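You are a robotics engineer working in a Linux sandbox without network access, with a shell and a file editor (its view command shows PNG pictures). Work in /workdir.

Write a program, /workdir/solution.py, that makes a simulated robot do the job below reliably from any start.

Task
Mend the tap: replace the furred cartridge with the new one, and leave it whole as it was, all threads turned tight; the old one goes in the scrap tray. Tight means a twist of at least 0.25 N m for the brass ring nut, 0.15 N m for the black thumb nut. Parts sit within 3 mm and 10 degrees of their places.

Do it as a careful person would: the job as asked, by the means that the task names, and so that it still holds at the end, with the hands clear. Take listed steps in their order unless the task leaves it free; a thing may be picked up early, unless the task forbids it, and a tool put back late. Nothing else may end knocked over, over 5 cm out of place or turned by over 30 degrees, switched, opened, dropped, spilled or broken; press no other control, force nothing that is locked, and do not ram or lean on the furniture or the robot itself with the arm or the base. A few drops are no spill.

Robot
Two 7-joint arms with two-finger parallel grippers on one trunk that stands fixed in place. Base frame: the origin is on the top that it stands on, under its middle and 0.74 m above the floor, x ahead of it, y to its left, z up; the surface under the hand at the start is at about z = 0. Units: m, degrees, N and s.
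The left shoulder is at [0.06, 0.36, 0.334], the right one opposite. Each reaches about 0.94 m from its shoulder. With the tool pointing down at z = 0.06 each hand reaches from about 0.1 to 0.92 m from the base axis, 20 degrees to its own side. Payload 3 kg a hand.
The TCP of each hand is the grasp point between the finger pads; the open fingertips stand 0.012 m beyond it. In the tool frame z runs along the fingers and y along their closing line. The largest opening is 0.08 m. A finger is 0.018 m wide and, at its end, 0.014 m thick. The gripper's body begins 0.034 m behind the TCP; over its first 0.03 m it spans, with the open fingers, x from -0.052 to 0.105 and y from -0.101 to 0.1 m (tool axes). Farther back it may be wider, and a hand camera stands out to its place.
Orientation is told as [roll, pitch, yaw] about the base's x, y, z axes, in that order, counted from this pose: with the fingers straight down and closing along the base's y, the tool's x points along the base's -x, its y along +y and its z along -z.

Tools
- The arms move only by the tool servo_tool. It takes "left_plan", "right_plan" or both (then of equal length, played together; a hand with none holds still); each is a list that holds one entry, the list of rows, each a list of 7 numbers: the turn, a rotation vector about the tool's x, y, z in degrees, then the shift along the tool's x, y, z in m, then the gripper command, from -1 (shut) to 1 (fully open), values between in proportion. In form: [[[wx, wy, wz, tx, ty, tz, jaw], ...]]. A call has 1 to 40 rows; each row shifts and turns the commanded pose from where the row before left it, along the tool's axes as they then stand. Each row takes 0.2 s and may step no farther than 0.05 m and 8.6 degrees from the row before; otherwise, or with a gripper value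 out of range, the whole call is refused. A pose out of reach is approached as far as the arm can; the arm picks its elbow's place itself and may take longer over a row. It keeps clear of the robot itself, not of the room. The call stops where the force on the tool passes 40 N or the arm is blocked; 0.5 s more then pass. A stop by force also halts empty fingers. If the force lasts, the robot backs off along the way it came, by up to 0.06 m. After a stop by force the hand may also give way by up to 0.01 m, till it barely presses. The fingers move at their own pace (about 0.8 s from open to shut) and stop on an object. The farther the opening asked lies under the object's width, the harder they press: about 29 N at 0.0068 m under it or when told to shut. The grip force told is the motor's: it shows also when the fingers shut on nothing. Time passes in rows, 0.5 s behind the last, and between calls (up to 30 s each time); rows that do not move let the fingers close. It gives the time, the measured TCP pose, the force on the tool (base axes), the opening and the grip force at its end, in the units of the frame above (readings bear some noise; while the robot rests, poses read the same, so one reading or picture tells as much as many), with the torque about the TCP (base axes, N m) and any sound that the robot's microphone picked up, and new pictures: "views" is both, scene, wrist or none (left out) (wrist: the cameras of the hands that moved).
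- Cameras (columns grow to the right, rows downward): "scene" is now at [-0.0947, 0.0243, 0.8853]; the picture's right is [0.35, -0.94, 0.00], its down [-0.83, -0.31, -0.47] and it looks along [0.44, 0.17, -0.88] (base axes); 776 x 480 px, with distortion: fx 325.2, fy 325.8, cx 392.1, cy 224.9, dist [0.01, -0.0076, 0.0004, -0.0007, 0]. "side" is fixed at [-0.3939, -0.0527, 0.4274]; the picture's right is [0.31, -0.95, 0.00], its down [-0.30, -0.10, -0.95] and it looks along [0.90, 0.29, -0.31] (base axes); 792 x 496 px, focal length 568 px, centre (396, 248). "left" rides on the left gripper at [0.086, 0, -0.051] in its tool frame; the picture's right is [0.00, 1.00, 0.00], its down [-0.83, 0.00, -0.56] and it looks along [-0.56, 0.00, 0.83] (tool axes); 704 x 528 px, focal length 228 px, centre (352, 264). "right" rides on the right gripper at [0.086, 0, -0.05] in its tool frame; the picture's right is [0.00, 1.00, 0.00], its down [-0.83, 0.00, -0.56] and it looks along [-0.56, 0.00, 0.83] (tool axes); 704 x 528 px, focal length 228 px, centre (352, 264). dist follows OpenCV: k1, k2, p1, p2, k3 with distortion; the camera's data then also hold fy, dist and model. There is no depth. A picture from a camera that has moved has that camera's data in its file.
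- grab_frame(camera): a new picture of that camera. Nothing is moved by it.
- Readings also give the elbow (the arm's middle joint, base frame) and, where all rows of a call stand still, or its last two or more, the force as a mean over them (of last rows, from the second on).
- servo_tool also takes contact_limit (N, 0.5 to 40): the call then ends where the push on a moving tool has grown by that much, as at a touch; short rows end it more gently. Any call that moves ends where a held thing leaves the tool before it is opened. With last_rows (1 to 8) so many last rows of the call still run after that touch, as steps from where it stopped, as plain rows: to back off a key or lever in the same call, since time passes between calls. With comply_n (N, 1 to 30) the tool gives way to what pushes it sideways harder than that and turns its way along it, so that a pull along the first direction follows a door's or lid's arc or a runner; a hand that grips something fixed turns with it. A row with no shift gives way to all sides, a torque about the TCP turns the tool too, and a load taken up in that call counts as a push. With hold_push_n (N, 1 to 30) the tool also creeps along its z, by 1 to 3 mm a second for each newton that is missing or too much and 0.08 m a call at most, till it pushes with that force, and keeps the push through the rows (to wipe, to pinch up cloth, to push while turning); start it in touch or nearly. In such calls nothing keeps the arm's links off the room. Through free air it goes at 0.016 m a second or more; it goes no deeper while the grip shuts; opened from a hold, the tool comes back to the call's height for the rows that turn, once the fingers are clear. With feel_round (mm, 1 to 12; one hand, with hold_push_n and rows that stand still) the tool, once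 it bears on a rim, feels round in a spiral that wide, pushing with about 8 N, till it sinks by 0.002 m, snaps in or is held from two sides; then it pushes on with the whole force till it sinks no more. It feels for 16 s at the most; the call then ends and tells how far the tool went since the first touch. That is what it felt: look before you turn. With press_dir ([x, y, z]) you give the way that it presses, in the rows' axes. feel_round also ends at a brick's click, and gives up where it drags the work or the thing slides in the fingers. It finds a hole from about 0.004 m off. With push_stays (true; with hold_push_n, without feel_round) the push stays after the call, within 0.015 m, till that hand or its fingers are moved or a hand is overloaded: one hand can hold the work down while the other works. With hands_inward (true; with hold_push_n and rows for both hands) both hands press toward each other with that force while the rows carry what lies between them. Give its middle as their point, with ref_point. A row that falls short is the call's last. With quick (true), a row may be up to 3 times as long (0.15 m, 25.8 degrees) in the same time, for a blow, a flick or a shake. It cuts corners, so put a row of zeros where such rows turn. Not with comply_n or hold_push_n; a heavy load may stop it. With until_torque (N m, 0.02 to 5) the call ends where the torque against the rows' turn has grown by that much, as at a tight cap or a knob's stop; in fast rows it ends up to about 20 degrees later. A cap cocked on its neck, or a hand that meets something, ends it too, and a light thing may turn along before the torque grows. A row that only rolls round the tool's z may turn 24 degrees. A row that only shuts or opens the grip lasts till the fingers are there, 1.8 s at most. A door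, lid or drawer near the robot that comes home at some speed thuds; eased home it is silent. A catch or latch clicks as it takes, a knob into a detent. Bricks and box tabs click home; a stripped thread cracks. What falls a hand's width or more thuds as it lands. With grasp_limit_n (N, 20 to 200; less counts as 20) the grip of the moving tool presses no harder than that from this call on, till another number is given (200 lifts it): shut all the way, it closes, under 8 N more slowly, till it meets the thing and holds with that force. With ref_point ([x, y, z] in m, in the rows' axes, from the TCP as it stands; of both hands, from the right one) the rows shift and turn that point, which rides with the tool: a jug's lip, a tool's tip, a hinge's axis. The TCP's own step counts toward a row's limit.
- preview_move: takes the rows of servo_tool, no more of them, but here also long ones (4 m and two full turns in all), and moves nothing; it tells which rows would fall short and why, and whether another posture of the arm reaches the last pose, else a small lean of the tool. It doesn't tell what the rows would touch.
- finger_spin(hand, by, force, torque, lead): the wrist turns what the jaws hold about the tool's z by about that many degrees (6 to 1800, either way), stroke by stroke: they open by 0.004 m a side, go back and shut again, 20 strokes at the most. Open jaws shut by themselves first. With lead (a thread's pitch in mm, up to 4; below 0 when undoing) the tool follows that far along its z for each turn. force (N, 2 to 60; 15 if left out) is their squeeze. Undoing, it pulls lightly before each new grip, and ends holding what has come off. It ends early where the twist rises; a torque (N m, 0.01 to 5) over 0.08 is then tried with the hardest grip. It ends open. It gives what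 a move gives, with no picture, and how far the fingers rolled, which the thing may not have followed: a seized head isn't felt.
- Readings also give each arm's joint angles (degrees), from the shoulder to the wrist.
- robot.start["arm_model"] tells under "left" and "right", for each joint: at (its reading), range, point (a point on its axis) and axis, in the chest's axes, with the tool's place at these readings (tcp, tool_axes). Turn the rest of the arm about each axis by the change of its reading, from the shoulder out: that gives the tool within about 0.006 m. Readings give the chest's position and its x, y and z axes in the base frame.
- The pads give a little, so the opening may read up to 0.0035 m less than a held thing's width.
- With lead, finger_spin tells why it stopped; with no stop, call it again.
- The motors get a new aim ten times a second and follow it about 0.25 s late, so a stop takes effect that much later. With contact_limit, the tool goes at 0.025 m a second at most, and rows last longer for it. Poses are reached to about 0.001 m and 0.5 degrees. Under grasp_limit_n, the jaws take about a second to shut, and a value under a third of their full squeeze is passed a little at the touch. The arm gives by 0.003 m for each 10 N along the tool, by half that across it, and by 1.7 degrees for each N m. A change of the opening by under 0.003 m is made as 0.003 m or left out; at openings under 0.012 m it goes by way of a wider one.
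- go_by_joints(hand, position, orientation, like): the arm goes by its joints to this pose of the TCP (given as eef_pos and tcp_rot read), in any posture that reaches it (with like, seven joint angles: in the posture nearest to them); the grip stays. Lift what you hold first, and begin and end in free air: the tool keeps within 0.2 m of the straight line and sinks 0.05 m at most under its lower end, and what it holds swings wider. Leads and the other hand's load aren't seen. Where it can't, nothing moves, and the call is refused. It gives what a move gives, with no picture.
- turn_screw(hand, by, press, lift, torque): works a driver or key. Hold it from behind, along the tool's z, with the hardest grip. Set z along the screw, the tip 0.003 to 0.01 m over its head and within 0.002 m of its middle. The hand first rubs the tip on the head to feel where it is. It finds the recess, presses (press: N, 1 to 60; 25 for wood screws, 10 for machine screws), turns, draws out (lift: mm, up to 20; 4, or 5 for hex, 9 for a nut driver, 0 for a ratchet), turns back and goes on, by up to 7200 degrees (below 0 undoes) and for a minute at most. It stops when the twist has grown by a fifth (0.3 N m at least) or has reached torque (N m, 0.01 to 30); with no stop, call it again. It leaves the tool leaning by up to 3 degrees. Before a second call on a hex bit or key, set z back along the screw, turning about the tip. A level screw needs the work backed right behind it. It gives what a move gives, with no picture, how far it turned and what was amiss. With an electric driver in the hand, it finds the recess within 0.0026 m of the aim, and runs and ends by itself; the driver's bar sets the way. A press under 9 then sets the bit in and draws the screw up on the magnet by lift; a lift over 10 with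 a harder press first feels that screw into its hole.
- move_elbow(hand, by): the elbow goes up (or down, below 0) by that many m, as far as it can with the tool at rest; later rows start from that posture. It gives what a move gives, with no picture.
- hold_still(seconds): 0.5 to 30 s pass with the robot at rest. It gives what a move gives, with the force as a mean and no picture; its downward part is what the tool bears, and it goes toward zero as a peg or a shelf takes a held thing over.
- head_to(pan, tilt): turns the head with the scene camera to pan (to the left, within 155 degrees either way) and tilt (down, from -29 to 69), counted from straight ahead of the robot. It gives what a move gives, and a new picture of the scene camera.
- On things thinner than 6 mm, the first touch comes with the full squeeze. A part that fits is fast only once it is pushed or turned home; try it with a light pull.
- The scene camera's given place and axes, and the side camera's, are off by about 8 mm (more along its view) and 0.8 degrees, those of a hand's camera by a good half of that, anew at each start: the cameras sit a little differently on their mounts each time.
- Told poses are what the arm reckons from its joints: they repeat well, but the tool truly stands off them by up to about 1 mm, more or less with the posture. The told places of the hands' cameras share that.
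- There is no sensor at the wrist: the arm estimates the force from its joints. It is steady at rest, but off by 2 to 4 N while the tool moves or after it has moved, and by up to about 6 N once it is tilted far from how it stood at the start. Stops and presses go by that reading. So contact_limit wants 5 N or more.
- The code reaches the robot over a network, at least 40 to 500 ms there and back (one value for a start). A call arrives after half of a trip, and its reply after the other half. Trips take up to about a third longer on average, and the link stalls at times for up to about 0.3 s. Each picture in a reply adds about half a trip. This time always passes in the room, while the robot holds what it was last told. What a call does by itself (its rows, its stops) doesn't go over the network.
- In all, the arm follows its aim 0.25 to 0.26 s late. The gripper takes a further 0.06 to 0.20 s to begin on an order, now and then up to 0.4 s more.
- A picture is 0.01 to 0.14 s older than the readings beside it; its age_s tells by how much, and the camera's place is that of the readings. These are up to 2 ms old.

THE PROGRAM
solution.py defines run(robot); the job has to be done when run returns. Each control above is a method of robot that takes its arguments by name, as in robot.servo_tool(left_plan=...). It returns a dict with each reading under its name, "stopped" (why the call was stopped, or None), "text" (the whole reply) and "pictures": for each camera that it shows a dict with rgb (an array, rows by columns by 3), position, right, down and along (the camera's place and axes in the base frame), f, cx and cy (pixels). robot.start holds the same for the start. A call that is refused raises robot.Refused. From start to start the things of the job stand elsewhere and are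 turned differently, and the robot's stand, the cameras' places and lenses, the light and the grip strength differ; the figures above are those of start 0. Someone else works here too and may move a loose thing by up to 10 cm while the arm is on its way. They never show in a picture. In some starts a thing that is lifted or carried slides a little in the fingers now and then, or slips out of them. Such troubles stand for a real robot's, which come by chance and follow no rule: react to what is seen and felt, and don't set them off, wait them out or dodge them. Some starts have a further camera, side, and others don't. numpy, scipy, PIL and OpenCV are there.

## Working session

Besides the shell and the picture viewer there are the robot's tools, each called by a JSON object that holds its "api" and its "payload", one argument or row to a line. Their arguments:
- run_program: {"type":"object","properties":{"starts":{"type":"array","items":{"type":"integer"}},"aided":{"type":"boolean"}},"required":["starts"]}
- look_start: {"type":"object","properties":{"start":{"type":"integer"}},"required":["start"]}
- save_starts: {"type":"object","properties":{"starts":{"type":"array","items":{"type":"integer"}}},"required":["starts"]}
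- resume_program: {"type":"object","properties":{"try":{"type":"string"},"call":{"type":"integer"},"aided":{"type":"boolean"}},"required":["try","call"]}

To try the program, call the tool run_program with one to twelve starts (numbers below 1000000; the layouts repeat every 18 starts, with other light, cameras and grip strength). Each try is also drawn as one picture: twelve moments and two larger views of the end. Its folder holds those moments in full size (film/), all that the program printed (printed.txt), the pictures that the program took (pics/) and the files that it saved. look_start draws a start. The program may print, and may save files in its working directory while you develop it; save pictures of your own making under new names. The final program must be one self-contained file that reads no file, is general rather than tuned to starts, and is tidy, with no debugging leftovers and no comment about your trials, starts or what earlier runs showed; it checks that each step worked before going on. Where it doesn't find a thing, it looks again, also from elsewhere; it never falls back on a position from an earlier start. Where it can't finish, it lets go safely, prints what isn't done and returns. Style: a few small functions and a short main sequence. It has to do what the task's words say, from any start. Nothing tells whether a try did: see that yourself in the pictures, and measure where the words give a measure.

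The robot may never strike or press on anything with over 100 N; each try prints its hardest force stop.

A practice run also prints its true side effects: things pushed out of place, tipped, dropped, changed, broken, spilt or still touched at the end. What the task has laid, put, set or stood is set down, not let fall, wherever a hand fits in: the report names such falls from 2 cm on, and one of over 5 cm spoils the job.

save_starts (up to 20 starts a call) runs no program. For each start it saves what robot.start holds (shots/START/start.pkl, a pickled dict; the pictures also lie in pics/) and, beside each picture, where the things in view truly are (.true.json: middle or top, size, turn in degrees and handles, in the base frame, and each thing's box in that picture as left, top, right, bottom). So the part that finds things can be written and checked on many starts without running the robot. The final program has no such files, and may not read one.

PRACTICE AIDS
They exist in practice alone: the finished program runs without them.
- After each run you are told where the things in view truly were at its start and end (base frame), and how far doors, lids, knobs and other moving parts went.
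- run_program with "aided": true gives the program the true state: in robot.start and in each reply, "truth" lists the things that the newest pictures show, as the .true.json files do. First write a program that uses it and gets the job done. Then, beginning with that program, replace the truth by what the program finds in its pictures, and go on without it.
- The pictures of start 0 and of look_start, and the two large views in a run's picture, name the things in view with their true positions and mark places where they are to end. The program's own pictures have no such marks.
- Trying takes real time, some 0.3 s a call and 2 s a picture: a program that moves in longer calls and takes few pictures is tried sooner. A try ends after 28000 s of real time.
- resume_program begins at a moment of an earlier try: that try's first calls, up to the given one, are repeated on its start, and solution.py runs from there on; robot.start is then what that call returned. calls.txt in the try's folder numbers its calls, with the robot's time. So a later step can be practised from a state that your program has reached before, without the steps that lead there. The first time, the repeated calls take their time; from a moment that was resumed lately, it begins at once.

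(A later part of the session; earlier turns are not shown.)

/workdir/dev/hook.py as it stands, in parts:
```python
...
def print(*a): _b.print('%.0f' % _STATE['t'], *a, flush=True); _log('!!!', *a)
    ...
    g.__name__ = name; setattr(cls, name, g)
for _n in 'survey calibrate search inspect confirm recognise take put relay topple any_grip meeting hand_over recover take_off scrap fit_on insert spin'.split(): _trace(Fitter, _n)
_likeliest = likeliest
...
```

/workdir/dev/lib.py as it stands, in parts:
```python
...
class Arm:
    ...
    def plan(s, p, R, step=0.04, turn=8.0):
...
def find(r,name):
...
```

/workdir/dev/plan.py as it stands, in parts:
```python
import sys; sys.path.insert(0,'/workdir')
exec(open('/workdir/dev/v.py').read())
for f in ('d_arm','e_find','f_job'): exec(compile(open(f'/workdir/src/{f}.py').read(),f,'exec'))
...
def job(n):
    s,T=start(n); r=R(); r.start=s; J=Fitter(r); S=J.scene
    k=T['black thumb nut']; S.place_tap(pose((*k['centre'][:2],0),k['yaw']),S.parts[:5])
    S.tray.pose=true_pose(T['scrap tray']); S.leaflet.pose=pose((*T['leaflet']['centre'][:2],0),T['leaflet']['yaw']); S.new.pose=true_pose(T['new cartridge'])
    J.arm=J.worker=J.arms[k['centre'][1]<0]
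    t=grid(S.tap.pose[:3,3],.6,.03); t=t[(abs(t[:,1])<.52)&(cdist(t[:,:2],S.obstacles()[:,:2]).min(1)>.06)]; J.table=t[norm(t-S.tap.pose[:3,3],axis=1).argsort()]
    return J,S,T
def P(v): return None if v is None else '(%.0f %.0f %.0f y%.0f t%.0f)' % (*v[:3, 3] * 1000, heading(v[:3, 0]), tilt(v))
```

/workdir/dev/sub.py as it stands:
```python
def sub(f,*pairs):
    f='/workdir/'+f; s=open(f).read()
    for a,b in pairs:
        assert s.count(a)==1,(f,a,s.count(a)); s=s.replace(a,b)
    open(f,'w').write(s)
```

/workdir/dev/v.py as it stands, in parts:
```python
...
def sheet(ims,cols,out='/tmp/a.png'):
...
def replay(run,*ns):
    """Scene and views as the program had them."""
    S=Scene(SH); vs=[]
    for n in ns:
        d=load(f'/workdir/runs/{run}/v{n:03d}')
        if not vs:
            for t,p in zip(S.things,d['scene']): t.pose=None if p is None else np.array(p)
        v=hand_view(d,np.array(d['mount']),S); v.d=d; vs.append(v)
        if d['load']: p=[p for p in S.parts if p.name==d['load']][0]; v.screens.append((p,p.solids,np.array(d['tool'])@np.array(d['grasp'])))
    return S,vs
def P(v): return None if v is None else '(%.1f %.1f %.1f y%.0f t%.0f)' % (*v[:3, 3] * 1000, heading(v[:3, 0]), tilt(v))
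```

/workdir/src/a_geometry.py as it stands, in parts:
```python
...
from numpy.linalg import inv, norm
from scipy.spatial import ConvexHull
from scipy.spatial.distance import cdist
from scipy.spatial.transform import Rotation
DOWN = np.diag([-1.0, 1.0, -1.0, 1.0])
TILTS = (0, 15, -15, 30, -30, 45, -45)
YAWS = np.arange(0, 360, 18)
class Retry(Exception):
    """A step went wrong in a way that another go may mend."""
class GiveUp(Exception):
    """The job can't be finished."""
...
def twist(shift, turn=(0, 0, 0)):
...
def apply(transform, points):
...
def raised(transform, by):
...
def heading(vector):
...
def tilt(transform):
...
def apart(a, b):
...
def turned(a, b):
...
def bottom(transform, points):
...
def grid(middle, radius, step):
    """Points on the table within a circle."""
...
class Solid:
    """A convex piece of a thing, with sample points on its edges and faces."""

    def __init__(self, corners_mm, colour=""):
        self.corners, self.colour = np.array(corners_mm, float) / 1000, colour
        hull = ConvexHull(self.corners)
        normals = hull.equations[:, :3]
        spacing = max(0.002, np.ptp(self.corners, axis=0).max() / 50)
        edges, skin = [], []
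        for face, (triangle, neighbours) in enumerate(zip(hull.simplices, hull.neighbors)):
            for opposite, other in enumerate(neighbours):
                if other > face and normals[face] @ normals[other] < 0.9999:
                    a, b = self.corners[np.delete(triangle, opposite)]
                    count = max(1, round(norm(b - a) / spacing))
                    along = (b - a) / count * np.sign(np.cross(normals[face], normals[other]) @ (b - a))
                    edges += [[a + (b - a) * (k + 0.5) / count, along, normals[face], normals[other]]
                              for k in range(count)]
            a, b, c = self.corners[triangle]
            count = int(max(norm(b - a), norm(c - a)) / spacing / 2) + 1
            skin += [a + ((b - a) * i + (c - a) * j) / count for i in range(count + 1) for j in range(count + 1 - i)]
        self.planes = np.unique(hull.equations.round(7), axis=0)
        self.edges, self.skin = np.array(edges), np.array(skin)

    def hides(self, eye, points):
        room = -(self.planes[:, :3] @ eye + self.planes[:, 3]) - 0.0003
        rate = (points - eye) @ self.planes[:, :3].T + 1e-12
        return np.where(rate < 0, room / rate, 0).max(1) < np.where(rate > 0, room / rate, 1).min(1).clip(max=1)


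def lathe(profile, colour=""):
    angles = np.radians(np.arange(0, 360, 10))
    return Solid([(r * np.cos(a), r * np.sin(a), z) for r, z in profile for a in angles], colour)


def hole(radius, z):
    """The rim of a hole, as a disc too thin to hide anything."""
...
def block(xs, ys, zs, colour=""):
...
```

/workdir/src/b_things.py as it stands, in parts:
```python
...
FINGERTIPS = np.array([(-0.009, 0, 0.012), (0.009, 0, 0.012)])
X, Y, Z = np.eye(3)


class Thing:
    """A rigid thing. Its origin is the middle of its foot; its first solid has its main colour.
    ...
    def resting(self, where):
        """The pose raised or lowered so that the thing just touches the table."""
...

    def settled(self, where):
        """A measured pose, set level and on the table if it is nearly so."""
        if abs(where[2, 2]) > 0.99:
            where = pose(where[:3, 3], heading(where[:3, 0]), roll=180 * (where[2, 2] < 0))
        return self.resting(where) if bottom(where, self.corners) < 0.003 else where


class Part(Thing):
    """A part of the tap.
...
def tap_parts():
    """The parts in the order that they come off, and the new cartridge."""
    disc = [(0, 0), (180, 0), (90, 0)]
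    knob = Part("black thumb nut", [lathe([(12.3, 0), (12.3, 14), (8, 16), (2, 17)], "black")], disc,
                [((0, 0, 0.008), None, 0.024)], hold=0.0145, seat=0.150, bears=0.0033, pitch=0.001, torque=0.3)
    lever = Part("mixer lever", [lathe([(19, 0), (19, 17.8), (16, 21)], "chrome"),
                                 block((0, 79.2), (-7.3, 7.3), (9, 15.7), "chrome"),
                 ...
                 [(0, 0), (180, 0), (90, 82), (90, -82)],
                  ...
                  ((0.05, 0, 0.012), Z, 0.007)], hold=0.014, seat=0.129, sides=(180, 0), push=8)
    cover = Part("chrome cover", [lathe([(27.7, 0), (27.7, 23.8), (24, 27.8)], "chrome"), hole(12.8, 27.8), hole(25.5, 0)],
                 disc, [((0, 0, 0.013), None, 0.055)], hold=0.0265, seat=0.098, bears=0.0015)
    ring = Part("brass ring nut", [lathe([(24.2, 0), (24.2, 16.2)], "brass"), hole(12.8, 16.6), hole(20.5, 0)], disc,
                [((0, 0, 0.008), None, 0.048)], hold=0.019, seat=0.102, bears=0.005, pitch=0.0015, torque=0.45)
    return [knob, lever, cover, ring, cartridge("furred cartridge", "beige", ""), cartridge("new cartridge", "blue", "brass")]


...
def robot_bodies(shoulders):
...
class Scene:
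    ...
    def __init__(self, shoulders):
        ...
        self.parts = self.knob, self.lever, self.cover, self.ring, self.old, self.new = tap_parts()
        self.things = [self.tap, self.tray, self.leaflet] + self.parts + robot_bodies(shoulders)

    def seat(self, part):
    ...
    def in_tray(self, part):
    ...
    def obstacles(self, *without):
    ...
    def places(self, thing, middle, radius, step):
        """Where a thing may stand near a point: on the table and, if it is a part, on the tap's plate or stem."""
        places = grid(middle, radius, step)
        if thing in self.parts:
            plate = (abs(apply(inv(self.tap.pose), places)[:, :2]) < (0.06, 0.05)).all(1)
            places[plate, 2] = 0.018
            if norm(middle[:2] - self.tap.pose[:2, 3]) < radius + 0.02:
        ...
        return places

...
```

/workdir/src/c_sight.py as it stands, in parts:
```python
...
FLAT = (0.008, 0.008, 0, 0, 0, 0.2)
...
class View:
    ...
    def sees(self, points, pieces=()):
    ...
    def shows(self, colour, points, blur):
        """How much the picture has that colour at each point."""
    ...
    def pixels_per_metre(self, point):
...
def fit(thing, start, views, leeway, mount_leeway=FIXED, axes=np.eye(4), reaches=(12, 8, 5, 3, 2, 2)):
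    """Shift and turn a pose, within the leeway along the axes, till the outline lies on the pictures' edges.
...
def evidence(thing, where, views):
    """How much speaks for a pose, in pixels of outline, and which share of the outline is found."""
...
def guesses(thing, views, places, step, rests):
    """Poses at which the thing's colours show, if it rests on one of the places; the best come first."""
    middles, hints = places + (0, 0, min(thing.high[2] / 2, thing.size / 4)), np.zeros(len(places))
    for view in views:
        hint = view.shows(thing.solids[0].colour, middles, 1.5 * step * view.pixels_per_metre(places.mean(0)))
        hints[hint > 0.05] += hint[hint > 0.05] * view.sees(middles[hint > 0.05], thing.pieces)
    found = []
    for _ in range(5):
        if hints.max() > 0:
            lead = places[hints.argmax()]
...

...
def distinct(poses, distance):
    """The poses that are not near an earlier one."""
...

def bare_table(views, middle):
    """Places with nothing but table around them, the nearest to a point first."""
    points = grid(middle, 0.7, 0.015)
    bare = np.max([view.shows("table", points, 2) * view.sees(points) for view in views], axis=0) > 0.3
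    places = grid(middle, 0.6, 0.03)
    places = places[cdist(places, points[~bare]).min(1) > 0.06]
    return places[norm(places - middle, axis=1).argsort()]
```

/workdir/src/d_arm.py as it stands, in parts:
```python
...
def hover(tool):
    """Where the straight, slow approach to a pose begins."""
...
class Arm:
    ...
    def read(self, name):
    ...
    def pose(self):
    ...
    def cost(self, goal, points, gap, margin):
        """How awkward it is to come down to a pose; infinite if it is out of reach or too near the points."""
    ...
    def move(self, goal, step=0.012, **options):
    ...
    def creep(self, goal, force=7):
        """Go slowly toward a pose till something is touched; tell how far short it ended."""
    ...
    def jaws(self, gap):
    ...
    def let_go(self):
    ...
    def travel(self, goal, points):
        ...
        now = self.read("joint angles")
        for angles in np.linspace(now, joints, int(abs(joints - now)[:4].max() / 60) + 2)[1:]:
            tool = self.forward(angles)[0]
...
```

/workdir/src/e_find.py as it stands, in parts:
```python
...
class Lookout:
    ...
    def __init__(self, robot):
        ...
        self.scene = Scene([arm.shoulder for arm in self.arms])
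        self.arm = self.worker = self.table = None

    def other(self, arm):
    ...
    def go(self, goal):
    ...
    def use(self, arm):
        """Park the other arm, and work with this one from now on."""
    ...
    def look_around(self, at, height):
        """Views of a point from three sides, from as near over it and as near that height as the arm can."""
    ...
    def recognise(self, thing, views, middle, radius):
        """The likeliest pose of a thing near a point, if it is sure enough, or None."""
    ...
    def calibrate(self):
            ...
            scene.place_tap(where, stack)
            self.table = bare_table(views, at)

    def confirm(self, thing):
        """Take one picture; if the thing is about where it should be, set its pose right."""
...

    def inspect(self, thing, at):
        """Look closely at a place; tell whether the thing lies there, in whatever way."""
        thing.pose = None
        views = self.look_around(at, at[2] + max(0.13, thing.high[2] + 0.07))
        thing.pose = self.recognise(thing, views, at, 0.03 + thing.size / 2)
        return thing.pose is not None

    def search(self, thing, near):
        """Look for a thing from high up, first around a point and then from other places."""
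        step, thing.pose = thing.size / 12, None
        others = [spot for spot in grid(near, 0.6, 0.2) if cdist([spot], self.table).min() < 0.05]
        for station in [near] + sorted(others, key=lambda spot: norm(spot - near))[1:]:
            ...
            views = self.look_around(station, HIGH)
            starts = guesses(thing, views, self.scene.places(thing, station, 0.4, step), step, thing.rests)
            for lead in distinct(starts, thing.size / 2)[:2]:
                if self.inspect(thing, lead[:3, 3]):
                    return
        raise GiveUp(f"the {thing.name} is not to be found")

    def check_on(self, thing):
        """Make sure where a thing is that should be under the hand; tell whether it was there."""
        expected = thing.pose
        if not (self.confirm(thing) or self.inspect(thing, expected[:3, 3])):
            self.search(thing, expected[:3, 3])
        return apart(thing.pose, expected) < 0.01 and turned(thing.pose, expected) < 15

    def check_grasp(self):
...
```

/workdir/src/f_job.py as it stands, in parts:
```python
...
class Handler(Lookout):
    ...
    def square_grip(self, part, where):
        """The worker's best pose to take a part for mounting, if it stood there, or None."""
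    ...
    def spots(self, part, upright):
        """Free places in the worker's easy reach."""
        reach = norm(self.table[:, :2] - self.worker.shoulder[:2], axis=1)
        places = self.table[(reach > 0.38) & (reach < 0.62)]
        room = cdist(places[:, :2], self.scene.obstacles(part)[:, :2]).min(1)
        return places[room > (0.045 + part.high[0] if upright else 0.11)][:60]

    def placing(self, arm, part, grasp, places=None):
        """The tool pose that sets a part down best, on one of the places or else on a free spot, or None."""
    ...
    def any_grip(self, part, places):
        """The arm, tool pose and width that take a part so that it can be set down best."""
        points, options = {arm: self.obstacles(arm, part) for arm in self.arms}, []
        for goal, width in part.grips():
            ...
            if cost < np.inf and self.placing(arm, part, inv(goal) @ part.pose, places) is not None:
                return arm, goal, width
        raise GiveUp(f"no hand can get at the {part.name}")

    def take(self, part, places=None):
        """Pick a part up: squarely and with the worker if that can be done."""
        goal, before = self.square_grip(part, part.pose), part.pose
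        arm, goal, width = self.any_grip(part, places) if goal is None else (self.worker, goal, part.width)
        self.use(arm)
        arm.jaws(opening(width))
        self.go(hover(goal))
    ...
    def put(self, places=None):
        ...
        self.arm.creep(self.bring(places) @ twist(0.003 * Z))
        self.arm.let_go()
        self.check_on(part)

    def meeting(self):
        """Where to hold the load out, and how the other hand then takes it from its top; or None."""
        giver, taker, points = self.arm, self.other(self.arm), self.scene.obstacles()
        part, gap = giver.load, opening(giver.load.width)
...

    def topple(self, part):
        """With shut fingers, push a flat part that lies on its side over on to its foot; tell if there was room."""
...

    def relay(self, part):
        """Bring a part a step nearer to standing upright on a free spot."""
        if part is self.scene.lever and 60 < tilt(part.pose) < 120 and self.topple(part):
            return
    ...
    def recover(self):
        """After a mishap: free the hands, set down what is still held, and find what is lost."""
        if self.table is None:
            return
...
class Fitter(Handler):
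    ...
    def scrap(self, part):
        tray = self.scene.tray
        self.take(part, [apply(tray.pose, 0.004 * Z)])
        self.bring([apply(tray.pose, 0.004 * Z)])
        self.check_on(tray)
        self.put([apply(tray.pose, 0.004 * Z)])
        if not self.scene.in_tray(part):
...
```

View /tmp/a.png

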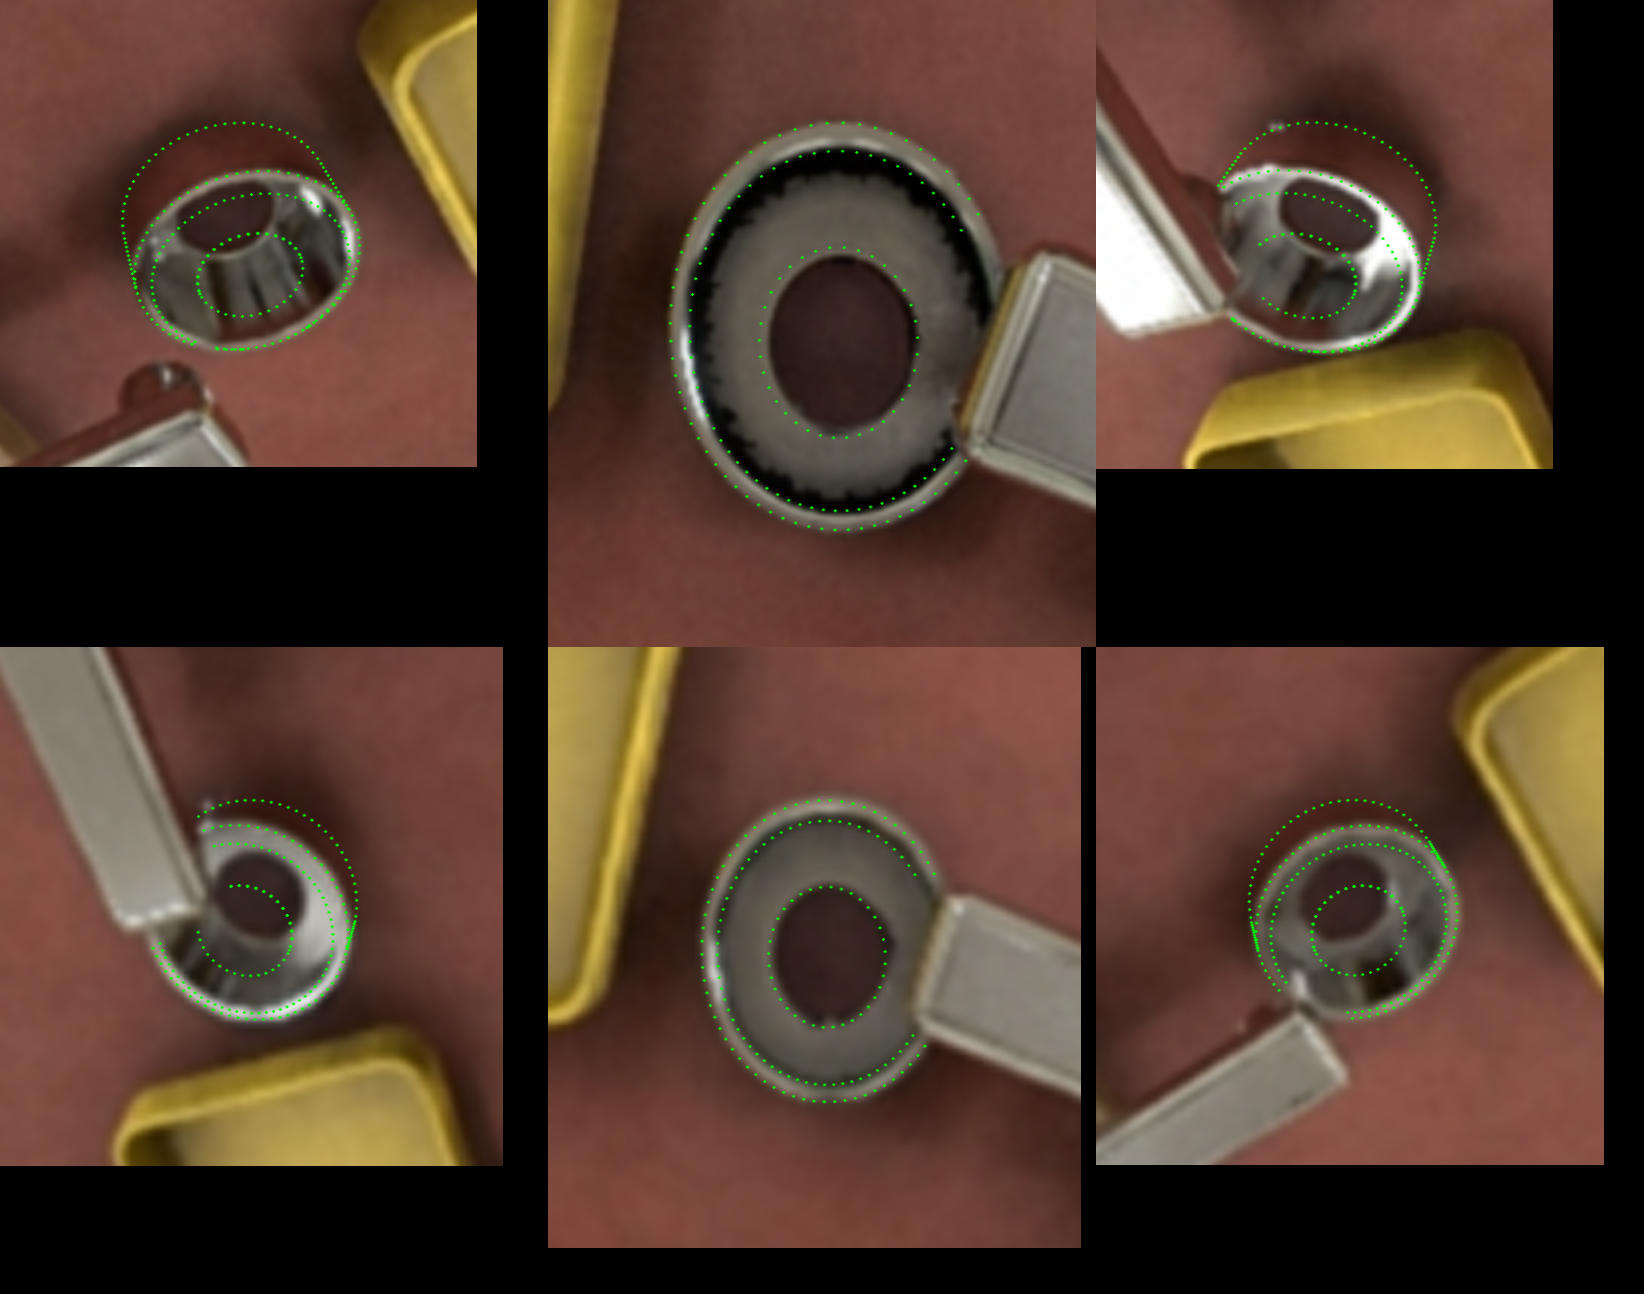

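```bash
cd /workdir && n=$(grep -n 'hand_over' runs/017_start3/log.txt | head -1 | cut -d: -f1); sed -n "$n,+8p" runs/017_start3/log.txt | cut -c1-420;  n=$(grep -n 'hand_over' runs/017_start3/log.txt | sed -n 2p | cut -d: -f1); sed -n "$n,+16p" runs/017_start3/log.txt | cut -c1-220
```

```text
  480   hand_over (400.0 3.0 250.0 y81 t90) (0.0 0.0 14.5 y180 t180)
  483    . r rows (317.4 -39.2 200.0 y-135 t0) gap 24.4 F [-0.6, -0.5, 0.3] q [48, -10, 4, 152, 1, 38, 6]   
  483    . r joints (317.4 -39.2 200.0 y-135 t0) gap 24.4 F [-0.6, -0.5, 0.3] q [48, -10, 4, 152, 1, 38, 6] like [27, 4, 0, 151, 115, 79, -157]  
  483  !!! flip failed a move was refused (it found no way there; nothing moved)
  483  recover
  484   . r rows (317.9 -38.8 235.7 y-135 t0) gap 24.4 F [-1.5, 0.3, 0.3] q [48, -15, 4, 151, 1, 45, 6]   
  484   put
  487    . r joints (378.9 171.9 103.5 y-126 t0) gap 24.4 F [-1.2, -0.6, 0.0] q [58, 31, 1, 112, -1, 38, 5] like [59, 30, 0, 112, 0, 38, 5]  
  492    . r creep (378.9 171.6 13.7 y-126 t0) gap 24.4 F [-0.5, -0.4, 1.6] q [58, 42, 1, 109, -1, 30, 6]  stopped in row 19 (right hand): the force on the tool changed by as much as was asked; the 
  531   hand_over (450.0 -142.9 250.0 y-180 t90) (0.0 0.0 14.0 y180 t180)
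  536    . r rows (277.4 80.0 274.9 y180 t0) gap 15.5 F [-0.9, -0.3, -1.9] q [61, -6, 3, 134, 0, 51, 64]   
  540    . r joints (450.8 -143.0 275.2 y180 t90) gap 15.5 F [-0.4, -2.7, -1.1] q [10, 1, -9, 150, 92, 89, -61] like [2, 1, 0, 150, 91, 89, -61]  
  541    . r rows (448.7 -142.7 249.3 y180 t90) gap 15.5 F [-0.6, -2.2, -0.1] q [10, 6, -9, 149, 92, 90, -65]   
  542    . l rows (357.4 63.0 620.2 y135 t0) gap 60.1 F [-2.2, -0.2, 1.0] q [46, -19, -1, 96, 0, 103, 0]   
  546    . l joints (399.2 -40.5 249.4 y-180 t90) gap 60.1 F [0.9, -1.5, 1.9] q [38, 6, -5, 147, 120, 76, -67] like [32, 6, 0, 147, 119, 76, -67]  
  550    . l creep (398.1 -137.1 249.4 y180 t90) gap 60.1 F [-0.6, 1.1, 0.1] q [37, 14, 7, 136, 129, 68, -68]   
  551    . l rows (398.8 -135.9 249.2 y180 t90) gap 60.1 F [-0.7, 0.4, 0.6] q [37, 14, 6, 136, 128, 69, -68]   
  553    . l rows (398.7 -135.9 249.3 y180 t90) gap 37.9 F [-1.1, 0.4, 0.8] q [37, 14, 6, 136, 128, 69, -68]   
  554    . r rows (448.7 -142.6 249.5 y180 t90) gap 37.7 F [-0.5, -2.4, 1.6] q [10, 6, -9, 149, 92, 90, -65]   
  557    . r rows (448.9 -238.0 249.4 y180 t90) gap 37.7 F [-0.5, -2.3, 0.2] q [2, 7, -16, 147, 79, 98, -65]   
  560    . r joints (429.9 -558.6 620.1 y152 t0) gap 37.7 F [-1.2, -1.9, 0.3] q [-26, -19, -2, 96, 0, 103, 1] like [-28, -19, 0, 96, 0, 103, 0]  
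  560   put
  564    . l joints (228.8 -9.1 103.6 y54 t0) gap 37.9 F [-1.8, 0.7, 0.8] q [61, 5, 4, 155, -1, 20, -60] like [65, 4, 0, 155, 0, 20, -61]  
  568    . l creep (229.1 -9.6 14.6 y54 t0) gap 37.9 F [-0.4, -0.7, 0.6] q [65, 22, 0, 152, -1, 6, -60]  stopped in row 19 (left hand): the force on the tool changed by as much as was asked; the  
  569    . l rows (228.9 -8.9 14.5 y54 t0) gap 60.1 F [-1.2, -0.5, -0.1] q [64, 22, 1, 152, 0, 6, -60]   
  572    . l rows (228.2 -7.9 104.9 y54 t0) gap 60.1 F [-1.0, 1.4, 0.5] q [62, 4, 3, 156, 0, 20, -61]   
```

```bash
cd /workdir && cp -r src old/src_017 && cat > /tmp/e.py <<'E'
exec(open('/workdir/dev/sub.py').read())
sub('src/a_geometry.py',
('from scipy.spatial import ConvexHull\n','from scipy.spatial import ConvexHull, KDTree\n'),
('''    """A convex piece of a thing, with sample points on its edges and faces."""

    def __init__(self, corners_mm, colour=""):
        self.corners, self.colour = np.array(corners_mm, float) / 1000, colour
''','''    """A convex piece of a thing, with sample points on its edges and faces. It may be hollow from its foot up."""

    def __init__(self, corners_mm, colour="", bore_mm=0.0):
        self.corners, self.colour, self.bore = np.array(corners_mm, float) / 1000, colour, bore_mm / 1000
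'''),
('''        return np.where(rate < 0, room / rate, 0).max(1) < np.where(rate > 0, room / rate, 1).min(1).clip(max=1)


def lathe(profile, colour=""):
    angles = np.radians(np.arange(0, 360, 10))
    return Solid([(r * np.cos(a), r * np.sin(a), z) for r, z in profile for a in angles], colour)
''','''        hidden = np.where(rate < 0, room / rate, 0).max(1) < np.where(rate > 0, room / rate, 1).min(1).clip(max=1)
        if self.bore and eye[2] < 0:
            entry = eye + (points - eye) * eye[2] / (eye[2] - points[:, 2:] + 1e-12)
            hidden &= np.maximum(norm(entry[:, :2], axis=1), norm(points[:, :2], axis=1)) > self.bore
        return hidden


def lathe(profile, colour="", bore_mm=0.0):
    angles = np.radians(np.arange(0, 360, 10))
    return Solid([(r * np.cos(a), r * np.sin(a), z) for r, z in profile for a in angles], colour, bore_mm)
'''))
sub('src/b_things.py',
('''    def settled(self, where):
        """A measured pose, set level and on the table if it is nearly so."""
        if abs(where[2, 2]) > 0.99:
            where = pose(where[:3, 3], heading(where[:3, 0]), roll=180 * (where[2, 2] < 0))
        return self.resting(where) if bottom(where, self.corners) < 0.003 else where
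''','''    def settled(self, where):
        """A measured pose, set level if it is nearly so, and on the table or the tap's plate if it is near them."""
        if abs(where[2, 2]) > 0.99:
            where = pose(where[:3, 3], heading(where[:3, 0]), roll=180 * (where[2, 2] < 0))
        foot = bottom(where, self.corners)
        return where if foot > 1.5 * PLATE else raised(self.resting(where), PLATE * (foot > PLATE / 2))
'''),
('X, Y, Z = np.eye(3)\n','PLATE = 0.018   # the height of the plate that the tap stands on\nX, Y, Z = np.eye(3)\n'),
('''    cover = Part("chrome cover", [lathe([(27.7, 0), (27.7, 23.8), (24, 27.8)], "chrome"), hole(12.8, 27.8), hole(25.5, 0)],
                 disc, [((0, 0, 0.013), None, 0.055)], hold=0.0265, seat=0.098, bears=0.0015)
    ring = Part("brass ring nut", [lathe([(24.2, 0), (24.2, 16.2)], "brass"), hole(12.8, 16.6), hole(20.5, 0)], disc,
''','''    cover = Part("chrome cover", [lathe([(27.7, 0), (27.7, 23.8), (24, 27.8)], "chrome", 25.5), hole(12.8, 27.8),
                                  hole(25.5, 0)], disc, [((0, 0, 0.013), None, 0.055)], hold=0.0265, seat=0.098, bears=0.0015)
    ring = Part("brass ring nut", [lathe([(24.2, 0), (24.2, 16.2)], "brass", 20.5), hole(12.8, 16.6), hole(20.5, 0)], disc,
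'''),
('''        self.things = [self.tap, self.tray, self.leaflet] + self.parts + robot_bodies(shoulders)
''','''        self.wall = Thing("wall", [block((0, 0.1), (-900, 900), (0, 700))], yaws=[0])
        self.things = [self.tap, self.tray, self.leaflet, self.wall] + self.parts + robot_bodies(shoulders)
        self.table = self.room = None
        self.sides = np.array([(0, 0, -1.0)])

    def map_table(self, points, bare):
        """Note the bare places and the room around each, the table's sides, and the wall behind the leaflet."""
        room = KDTree(points[~bare]).query(points)[0]
        self.table, self.room = points[room > 0.06], room[room > 0.06]
        self.sides = ConvexHull(cv2.boxPoints(cv2.minAreaRect(np.float32(points[room > 0.025, :2])))).equations
        back = self.sides[np.argmax(self.sides @ (*self.leaflet.pose[:2, 3], 1))]
        self.wall.pose = pose(yaw=heading(back)) @ twist(-back[2] * X)
'''),
('''        places = grid(middle, radius, step)
        if thing in self.parts:
''','''        places = grid(middle, radius, step)
        places = places[(places[:, :2] @ self.sides[:, :2].T + self.sides[:, 2]).max(1) < 0.02]
        if thing in self.parts:
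'''),
('places[plate, 2] = 0.018','places[plate, 2] = PLATE'))
sub('src/c_sight.py',
('''    middles, hints = places + (0, 0, min(thing.high[2] / 2, thing.size / 4)), np.zeros(len(places))
    for view in views:
        hint = view.shows(thing.solids[0].colour, middles, 1.5 * step * view.pixels_per_metre(places.mean(0)))
        hints[hint > 0.05] += hint[hint > 0.05] * view.sees(middles[hint > 0.05], thing.pieces)
    found = []
''','''    middles = places + (0, 0, min(thing.high[2] / 2, thing.size / 4))
    seen = np.array([view.sees(middles, thing.pieces) for view in views])
    coloured = seen * [view.shows(thing.solids[0].colour, middles, 1) for view in views]
    spots = KDTree(np.concatenate([places[like > level] for like in coloured for level in (0.15, 0.3, 0.6)]))
    places = places[seen.any(0)]
    hints, found = spots.query_ball_point(places, 0.3 * thing.size, return_length=True), []
'''),
('if hints.max() > 0:','if hints.any():'),
('''

def bare_table(views, middle):
    """Places with nothing but table around them, the nearest to a point first."""
    points = grid(middle, 0.7, 0.015)
    bare = np.max([view.shows("table", points, 2) * view.sees(points) for view in views], axis=0) > 0.3
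    places = grid(middle, 0.6, 0.03)
    places = places[cdist(places, points[~bare]).min(1) > 0.06]
    return places[norm(places - middle, axis=1).argsort()]
''',''))
sub('src/d_arm.py',
('int(abs(joints - now)[:4].max() / 60) + 2','int(abs(joints - now)[:6].max() / 50) + 2'))
sub('src/e_find.py',
('self.arm = self.worker = self.table = None','self.arm = self.worker = None'),
('''            self.table = bare_table(views, at)
''','''            points = grid(at, 0.8, 0.02)
            scene.map_table(points, np.any([view.sees(points) & (view.shows("table", points, 2) > 0.3) for view in views], 0))
'''),
('''    def inspect(self, thing, at):
        """Look closely at a place; tell whether the thing lies there, in whatever way."""
        thing.pose = None
        views = self.look_around(at, at[2] + max(0.13, thing.high[2] + 0.07))
        thing.pose = self.recognise(thing, views, at, 0.03 + thing.size / 2)
        return thing.pose is not None
''','''    def inspect(self, thing, at):
        """Look closely at a place; tell whether the thing lies there, in whatever way."""
        thing.pose = None
        views = self.look_around(at, at[2] + max(0.13, thing.high[2] + 0.07))
        thing.pose = self.recognise(thing, views, at, 0.03 + thing.size / 2)
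        return thing.pose is not None
'''),
('cdist([spot], self.table)','cdist([spot], self.scene.table)'),
('''            starts = guesses(thing, views, self.scene.places(thing, station, 0.4, step), step, thing.rests)
            for lead in distinct(starts, thing.size / 2)[:2]:
''','''            starts = guesses(thing, views, self.scene.places(thing, station, 0.4, step), step, thing.rests)
            leads = [fit(thing, start, views, FLAT, reaches=(5, 3, 2, 2)) for start in distinct(starts, thing.size / 8)[:20]]
            for lead in distinct(sorted(leads, key=lambda lead: -evidence(thing, lead, views)[0]), thing.size / 2)[:3]:
'''))
sub('src/f_job.py',('if self.table is None:','if self.scene.table is None:'))
E
python3 /tmp/e.py; python3 - <<'E'
s=open('/workdir/dev/v.py').read()
s=s.replace("for t,p in zip(S.things,d['scene']): t.pose=None if p is None else np.array(p)",
"for t,p in zip([t for t in S.things if len(d['scene'])==len(S.things) or t is not S.wall],d['scene']): t.pose=None if p is None else np.array(p)")
open('/workdir/dev/v.py','w').write(s)
s=open('/workdir/dev/plan.py').read()
a=s.index("    t=grid(S.tap"); b=s.index("    return J,S,T")
s=s[:a]+"""    t=grid(S.tap.pose[:3,3],.8,.02); l=apply(inv(S.tap.pose),t)
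    S.map_table(t,(abs(l[:,0])<.7)&(l[:,1]>-.36)&(l[:,1]<.49)&(KDTree(S.obstacles()[:,:2]).query(t[:,:2])[0]>.015))
"""+s[b:]
open('/workdir/dev/plan.py','w').write(s)
E
cat > /tmp/s.py <<'E'
exec(open('/workdir/dev/plan.py').read())
def tot(thing,where,views):
    e,s=evidence(thing,where,views); 
    return 'ev %.0f share %.2f'%(e,s)
J,_,_=job(3)
for run in ('016_start2','016_start3','017_start12'):
    S,vs=replay(run,1,2,3,4,5,6); S,_=replay(run,8)
    for v in vs: v.things=S.things
    pts=grid(S.tap.pose[:3,3],.8,.02); S.map_table(pts,np.any([v.sees(pts)&(v.shows('table',pts,2)>.3) for v in vs],0)); print(run,P(S.wall.pose),len(S.wall.points),len(S.table))
S,vs=replay('017_start3',53,54,55); J.scene=S
w=J.recognise(S.cover,vs,np.array([.581,-.121,0]),0.07); print(P(w))
for ns in ((47,48,49),(42,43,44)):
    S,vs=replay('017_start3',*ns); J.scene=S
    t=time.time(); w=J.recognise(S.cover,vs,np.array([.470,-.218,0]),0.13); print(P(w),w is not None and tot(S.cover,w,vs),time.time()-t)
    o=fit(S.cover,S.cover.resting(w@pose(roll=180)),vs,FLAT,reaches=(3,2,2)); print(' other way',P(o),tot(S.cover,o,vs))
S,vs=replay('017_start3',50,51,52); J.scene=S
step=S.cover.size/12
g=guesses(S.cover,vs,S.places(S.cover,np.array([.47,-.218,0]),.4,step),step,S.cover.rests)
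for x in distinct(g,.01)[:20]: print(P(x),tot(S.cover,fit(S.cover,x,vs,FLAT,reaches=(5,3,2,2)),vs))
E
python3 /tmp/s.py
```

```text
016_start2 (396 -416 0 y-46 t0) 434 981
016_start3 (414 397 0 y44 t0) 434 1147
017_start12 (404 -404 0 y-45 t0) 434 1195
None
(431 -293 28 y-45 t180) ev 686 share 0.64 6.439997434616089
 other way (432 -293 0 y-44 t0) ev 293 share 0.45
(470 -218 28 y-45 t180) ev 861 share 0.60 6.922028064727783
 other way (470 -218 0 y-46 t0) ev 303 share 0.42
(428 -294 0 y0 t0) ev 378 share 0.63
(428 -294 28 y180 t180) ev 499 share 0.71
(408 -267 28 y-138 t90) ev -11 share 0.27
(560 -135 28 y45 t90) ev -112 share 0.20
(581 -121 28 y-129 t90) ev -63 share 0.24
(629 -218 28 y45 t90) ev -9 share 0.29
(595 -176 28 y63 t90) ev -107 share 0.21
(394 -294 28 y63 t90) ev -20 share 0.26
(595 -142 28 y-138 t90) ev -146 share 0.15
(623 -176 28 y180 t180) ev -158 share 0.15
(643 -204 28 y-163 t90) ev -92 share 0.20
(525 -86 28 y45 t90) ev -88 share 0.23
(623 -176 0 y0 t0) ev -147 share 0.15
(408 -294 28 y90 t90) ev -33 share 0.24
(553 -86 28 y180 t180) ev -60 share 0.24
(456 -287 28 y180 t90) ev -6 share 0.29
(449 -308 28 y141 t90) ev -10 share 0.29
(560 -93 0 y0 t0) ev -73 share 0.22
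(539 -65 28 y-138 t90) ev -61 share 0.24
(616 -163 28 y-9 t90) ev -98 share 0.18
```

```bash
cd /workdir && cat > /tmp/e.py <<'E'
exec(open('/workdir/dev/sub.py').read())
sub('src/e_find.py',
('''        """Look closely at a place; tell whether the thing lies there, in whatever way."""
        thing.pose = None
        views = self.look_around(at, at[2] + max(0.13, thing.high[2] + 0.07))
        thing.pose = self.recognise(thing, views, at, 0.03 + thing.size / 2)
''','''        """Look closely at a place; tell whether the thing lies there, in whatever way."""
        thing.pose = None
        views = self.look_around(at, at[2] + max(0.12, thing.high[2] + 0.07))
        thing.pose = self.recognise(thing, views, at, 0.02 + thing.size / 2)
'''),
('''        expected = thing.pose
        if not (self.confirm(thing) or self.inspect(thing, expected[:3, 3])):
            self.search(thing, expected[:3, 3])
        return apart(thing.pose, expected) < 0.01 and turned(thing.pose, expected) < 15
''','''        expected = thing.pose
        if not self.confirm(thing):
            self.find(thing, expected[:3, 3])
        return apart(thing.pose, expected) < 0.01 and turned(thing.pose, expected) < 15
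'''),
('''    def check_on(self, thing):
''','''    def find(self, thing, near):
        if not self.inspect(thing, near):
            self.search(thing, near)

    def check_on(self, thing):
'''))
sub('src/f_job.py',
('''        """Free places in the worker's easy reach."""
        reach = norm(self.table[:, :2] - self.worker.shoulder[:2], axis=1)
        places = self.table[(reach > 0.38) & (reach < 0.62)]
        room = cdist(places[:, :2], self.scene.obstacles(part)[:, :2]).min(1)
        return places[room > (0.045 + part.high[0] if upright else 0.11)][:60]
''','''        """Free places in the worker's easy reach; those with room around them and near the tap come first."""
        scene, places = self.scene, self.scene.table
        reach = norm(places[:, :2] - self.worker.shoulder[:2], axis=1)
        free, roomy = [cdist(places[:, :2], scene.obstacles(*without)[:, :2]).min(1) for without in ([part], scene.parts)]
        merit = 4 * np.minimum(roomy, scene.room + 0.04).clip(max=0.15) - norm(places - scene.tap.pose[:3, 3], axis=1)
        usable = (reach > 0.38) & (reach < 0.66) & (free > (0.06 + part.high[0] if upright else 0.11))
        return places[usable][np.argsort(-merit[usable])][:80]
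'''),
('''        """The arm, tool pose and width that take a part so that it can be set down best."""
''','''        """The arm, tool pose and width that take a part so that it can be set down best, or None."""
'''),
('''                return arm, goal, width
        raise GiveUp(f"no hand can get at the {part.name}")
''','''                return arm, goal, width
        return None
'''),
('''        arm, goal, width = self.any_grip(part, places) if goal is None else (self.worker, goal, part.width)
        self.use(arm)
''','''        grip = self.any_grip(part, places) if goal is None else (self.worker, goal, part.width)
        if grip is None:
            self.push(part, self.nudges(part))
            raise Retry(f"there was no room to take the {part.name}")
        arm, goal, width = grip
        self.use(arm)
'''),
('''        self.arm.let_go()
        self.check_on(part)
''','''        self.arm.let_go()
        if tilt(part.pose) < 3:
            self.check_on(part)
        else:
            self.find(part, apply(part.pose, part.corners).mean(0))
'''))
s=open('/workdir/src/f_job.py').read()
a=s.index('    def topple(self, part):'); b=s.index('    def relay(self, part):')
s=s[:a]+'''    def topplings(self, part):
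        """The pushes, as first and last tool pose, that tip a flat part from its side on to its foot."""
        face, yaw = apply(part.pose, part.high[2] * Z), heading(part.pose[:3, 2])
        return [[pose((*face[:2], face[2] + 0.019), yaw) @ pose((x, 0, 0), side) @ DOWN for x in (0.022, -0.013)]
                for side in (0, 180)]

    def nudges(self, part):
        """The pushes that slide a part to where there is more room, the best first."""
        body, points = apply(part.pose, part.points), self.scene.obstacles(part)
        middle, others, tall = body.mean(0), KDTree(points), KDTree(points[points[:, 2] > 0.03, :2])
        ways = [length * pose(yaw=yaw)[:3, 0] for yaw in YAWS for length in (0.015, 0.03, 0.05)]
        for way in sorted(ways, key=lambda way: -tall.query((middle + way)[:2])[0]):
            if others.query(np.r_[body + way / 2, body + way] + 0.005 * Z)[0].min() > 0.004:
                gap = way / norm(way) * (((middle - body) @ way).max() / norm(way) + 0.022)
                for pitch, turn in product(TILTS, (0, 180, 90, 270)):
                    tool = pose(yaw=heading(way) + turn, pitch=pitch) @ DOWN
                    tool[:3, 3] = (*(middle - gap - 0.012 * tool[:3, 2])[:2], body[:, 2].min() + 0.003 - bottom(tool, FINGERTIPS))
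                    yield tool, twist(way * (1 + 0.01 / norm(way))) @ tool

    def push(self, part, pushes):
        """With shut fingers, make the first of the pushes that there is room for; tell if there was one."""
        points = {arm: (self.obstacles(arm), self.obstacles(arm, part)) for arm in self.arms}
        for (start, end), arm in ((push, arm) for push in pushes for arm in (self.worker, self.other(self.worker))):
            if arm.cost(start, points[arm][0], 0, 0.003) < np.inf and arm.cost(end, points[arm][1], 0, 0.004) < np.inf:
                self.use(arm)
                arm.jaws(0)
                self.go(hover(start))
                if arm.creep(start) < 0.004:
                    arm.creep(end)
                    arm.move(start)
                arm.move(hover(start))
                arm.jaws(0.08)
                self.find(part, apply(part.pose, part.points).mean(0) + (end - start)[:3, 3])
                return True
        return False

'''+s[b:]
open('/workdir/src/f_job.py','w').write(s)
sub('src/f_job.py',
('and self.topple(part):','and self.push(part, self.topplings(part)):'),
('''            self.push(part, self.nudges(part))
            raise Retry(f"there was no room to take the {part.name}")
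''','''            if not self.push(part, self.nudges(part)):
                raise GiveUp(f"no hand can get at the {part.name}")
            raise Retry(f"there was no room to take the {part.name}")
'''),
('''        tray = self.scene.tray
        self.take(part, [apply(tray.pose, 0.004 * Z)])
''','''        tray = self.scene.tray
        if self.scene.in_tray(part) and self.any_grip(part, [apply(tray.pose, 0.004 * Z)]) is None:
            return
        self.take(part, [apply(tray.pose, 0.004 * Z)])
'''))
sub('dev/hook.py',('relay topple any_grip','relay push find any_grip'))
E
python3 /tmp/e.py; cat > /tmp/s.py <<'E'
exec(open('/workdir/dev/plan.py').read())
rng=np.random.default_rng(0)
ims=[]
for n in (0,2,3,6,9,13,16,17):
    J,S,T=job(n); a=J.worker; t0=time.time()
    for p in S.parts[:4]:
        g=J.square_grip(p,p.pose); grasp=inv(g)@p.pose; a.load,a.grasp,p.pose=p,grasp,None
        goal=J.placing(a,p,grasp); a.load=None; p.pose=goal@grasp
    print(n,[P(p.pose) for p in S.parts[:4]],'%.1f'%(time.time()-t0))
    im=np.zeros((330,330,3),np.uint8)
    def px(p): return (int(165-(p[1])*220),int(250-(p[0])*220))
    for p in S.table: cv2.circle(im,px(p),1,(60,60,160),-1)
    for p in S.obstacles(): cv2.circle(im,px(p),1,(255,255,255),-1)
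    ims.append(im)
sheet(ims,4)
E
python3 /tmp/s.py
```

```text
0 ['(535 427 0 y-108 t0)', '(395 547 0 y-180 t0)', '(515 527 0 y-90 t0)', '(635 427 0 y-108 t0)'] 1.1
2 ['(515 407 0 y-108 t0)', '(415 527 0 y-162 t0)', '(595 347 0 y-126 t0)', '(535 507 0 y-108 t0)'] 1.1
3 ['(258 29 0 y-18 t0)', '(318 169 0 y-90 t0)', '(218 129 0 y-18 t0)', '(378 -571 0 y-108 t0)'] 1.0
6 ['(238 89 0 y0 t0)', '(378 -571 0 y-180 t0)', '(278 189 0 y0 t0)', '(498 -211 0 y-36 t0)'] 1.0
9 ['(435 487 0 y-90 t0)', '(635 327 0 y162 t0)', '(555 447 0 y-90 t0)', '(375 587 0 y-72 t0)'] 1.0
13 ['(258 29 0 y-18 t0)', '(198 169 0 y-90 t0)', '(378 -571 0 y-126 t0)', '(358 -31 0 y-36 t0)'] 1.0
16 ['(499 352 0 y-108 t0)', '(439 512 0 y-0 t0)', '(579 412 0 y-90 t0)', '(259 -148 0 y-162 t0)'] 1.1
17 ['(439 412 0 y-108 t0)', '(379 572 0 y18 t0)', '(539 212 0 y-126 t0)', '(339 12 0 y-162 t0)'] 1.1
```

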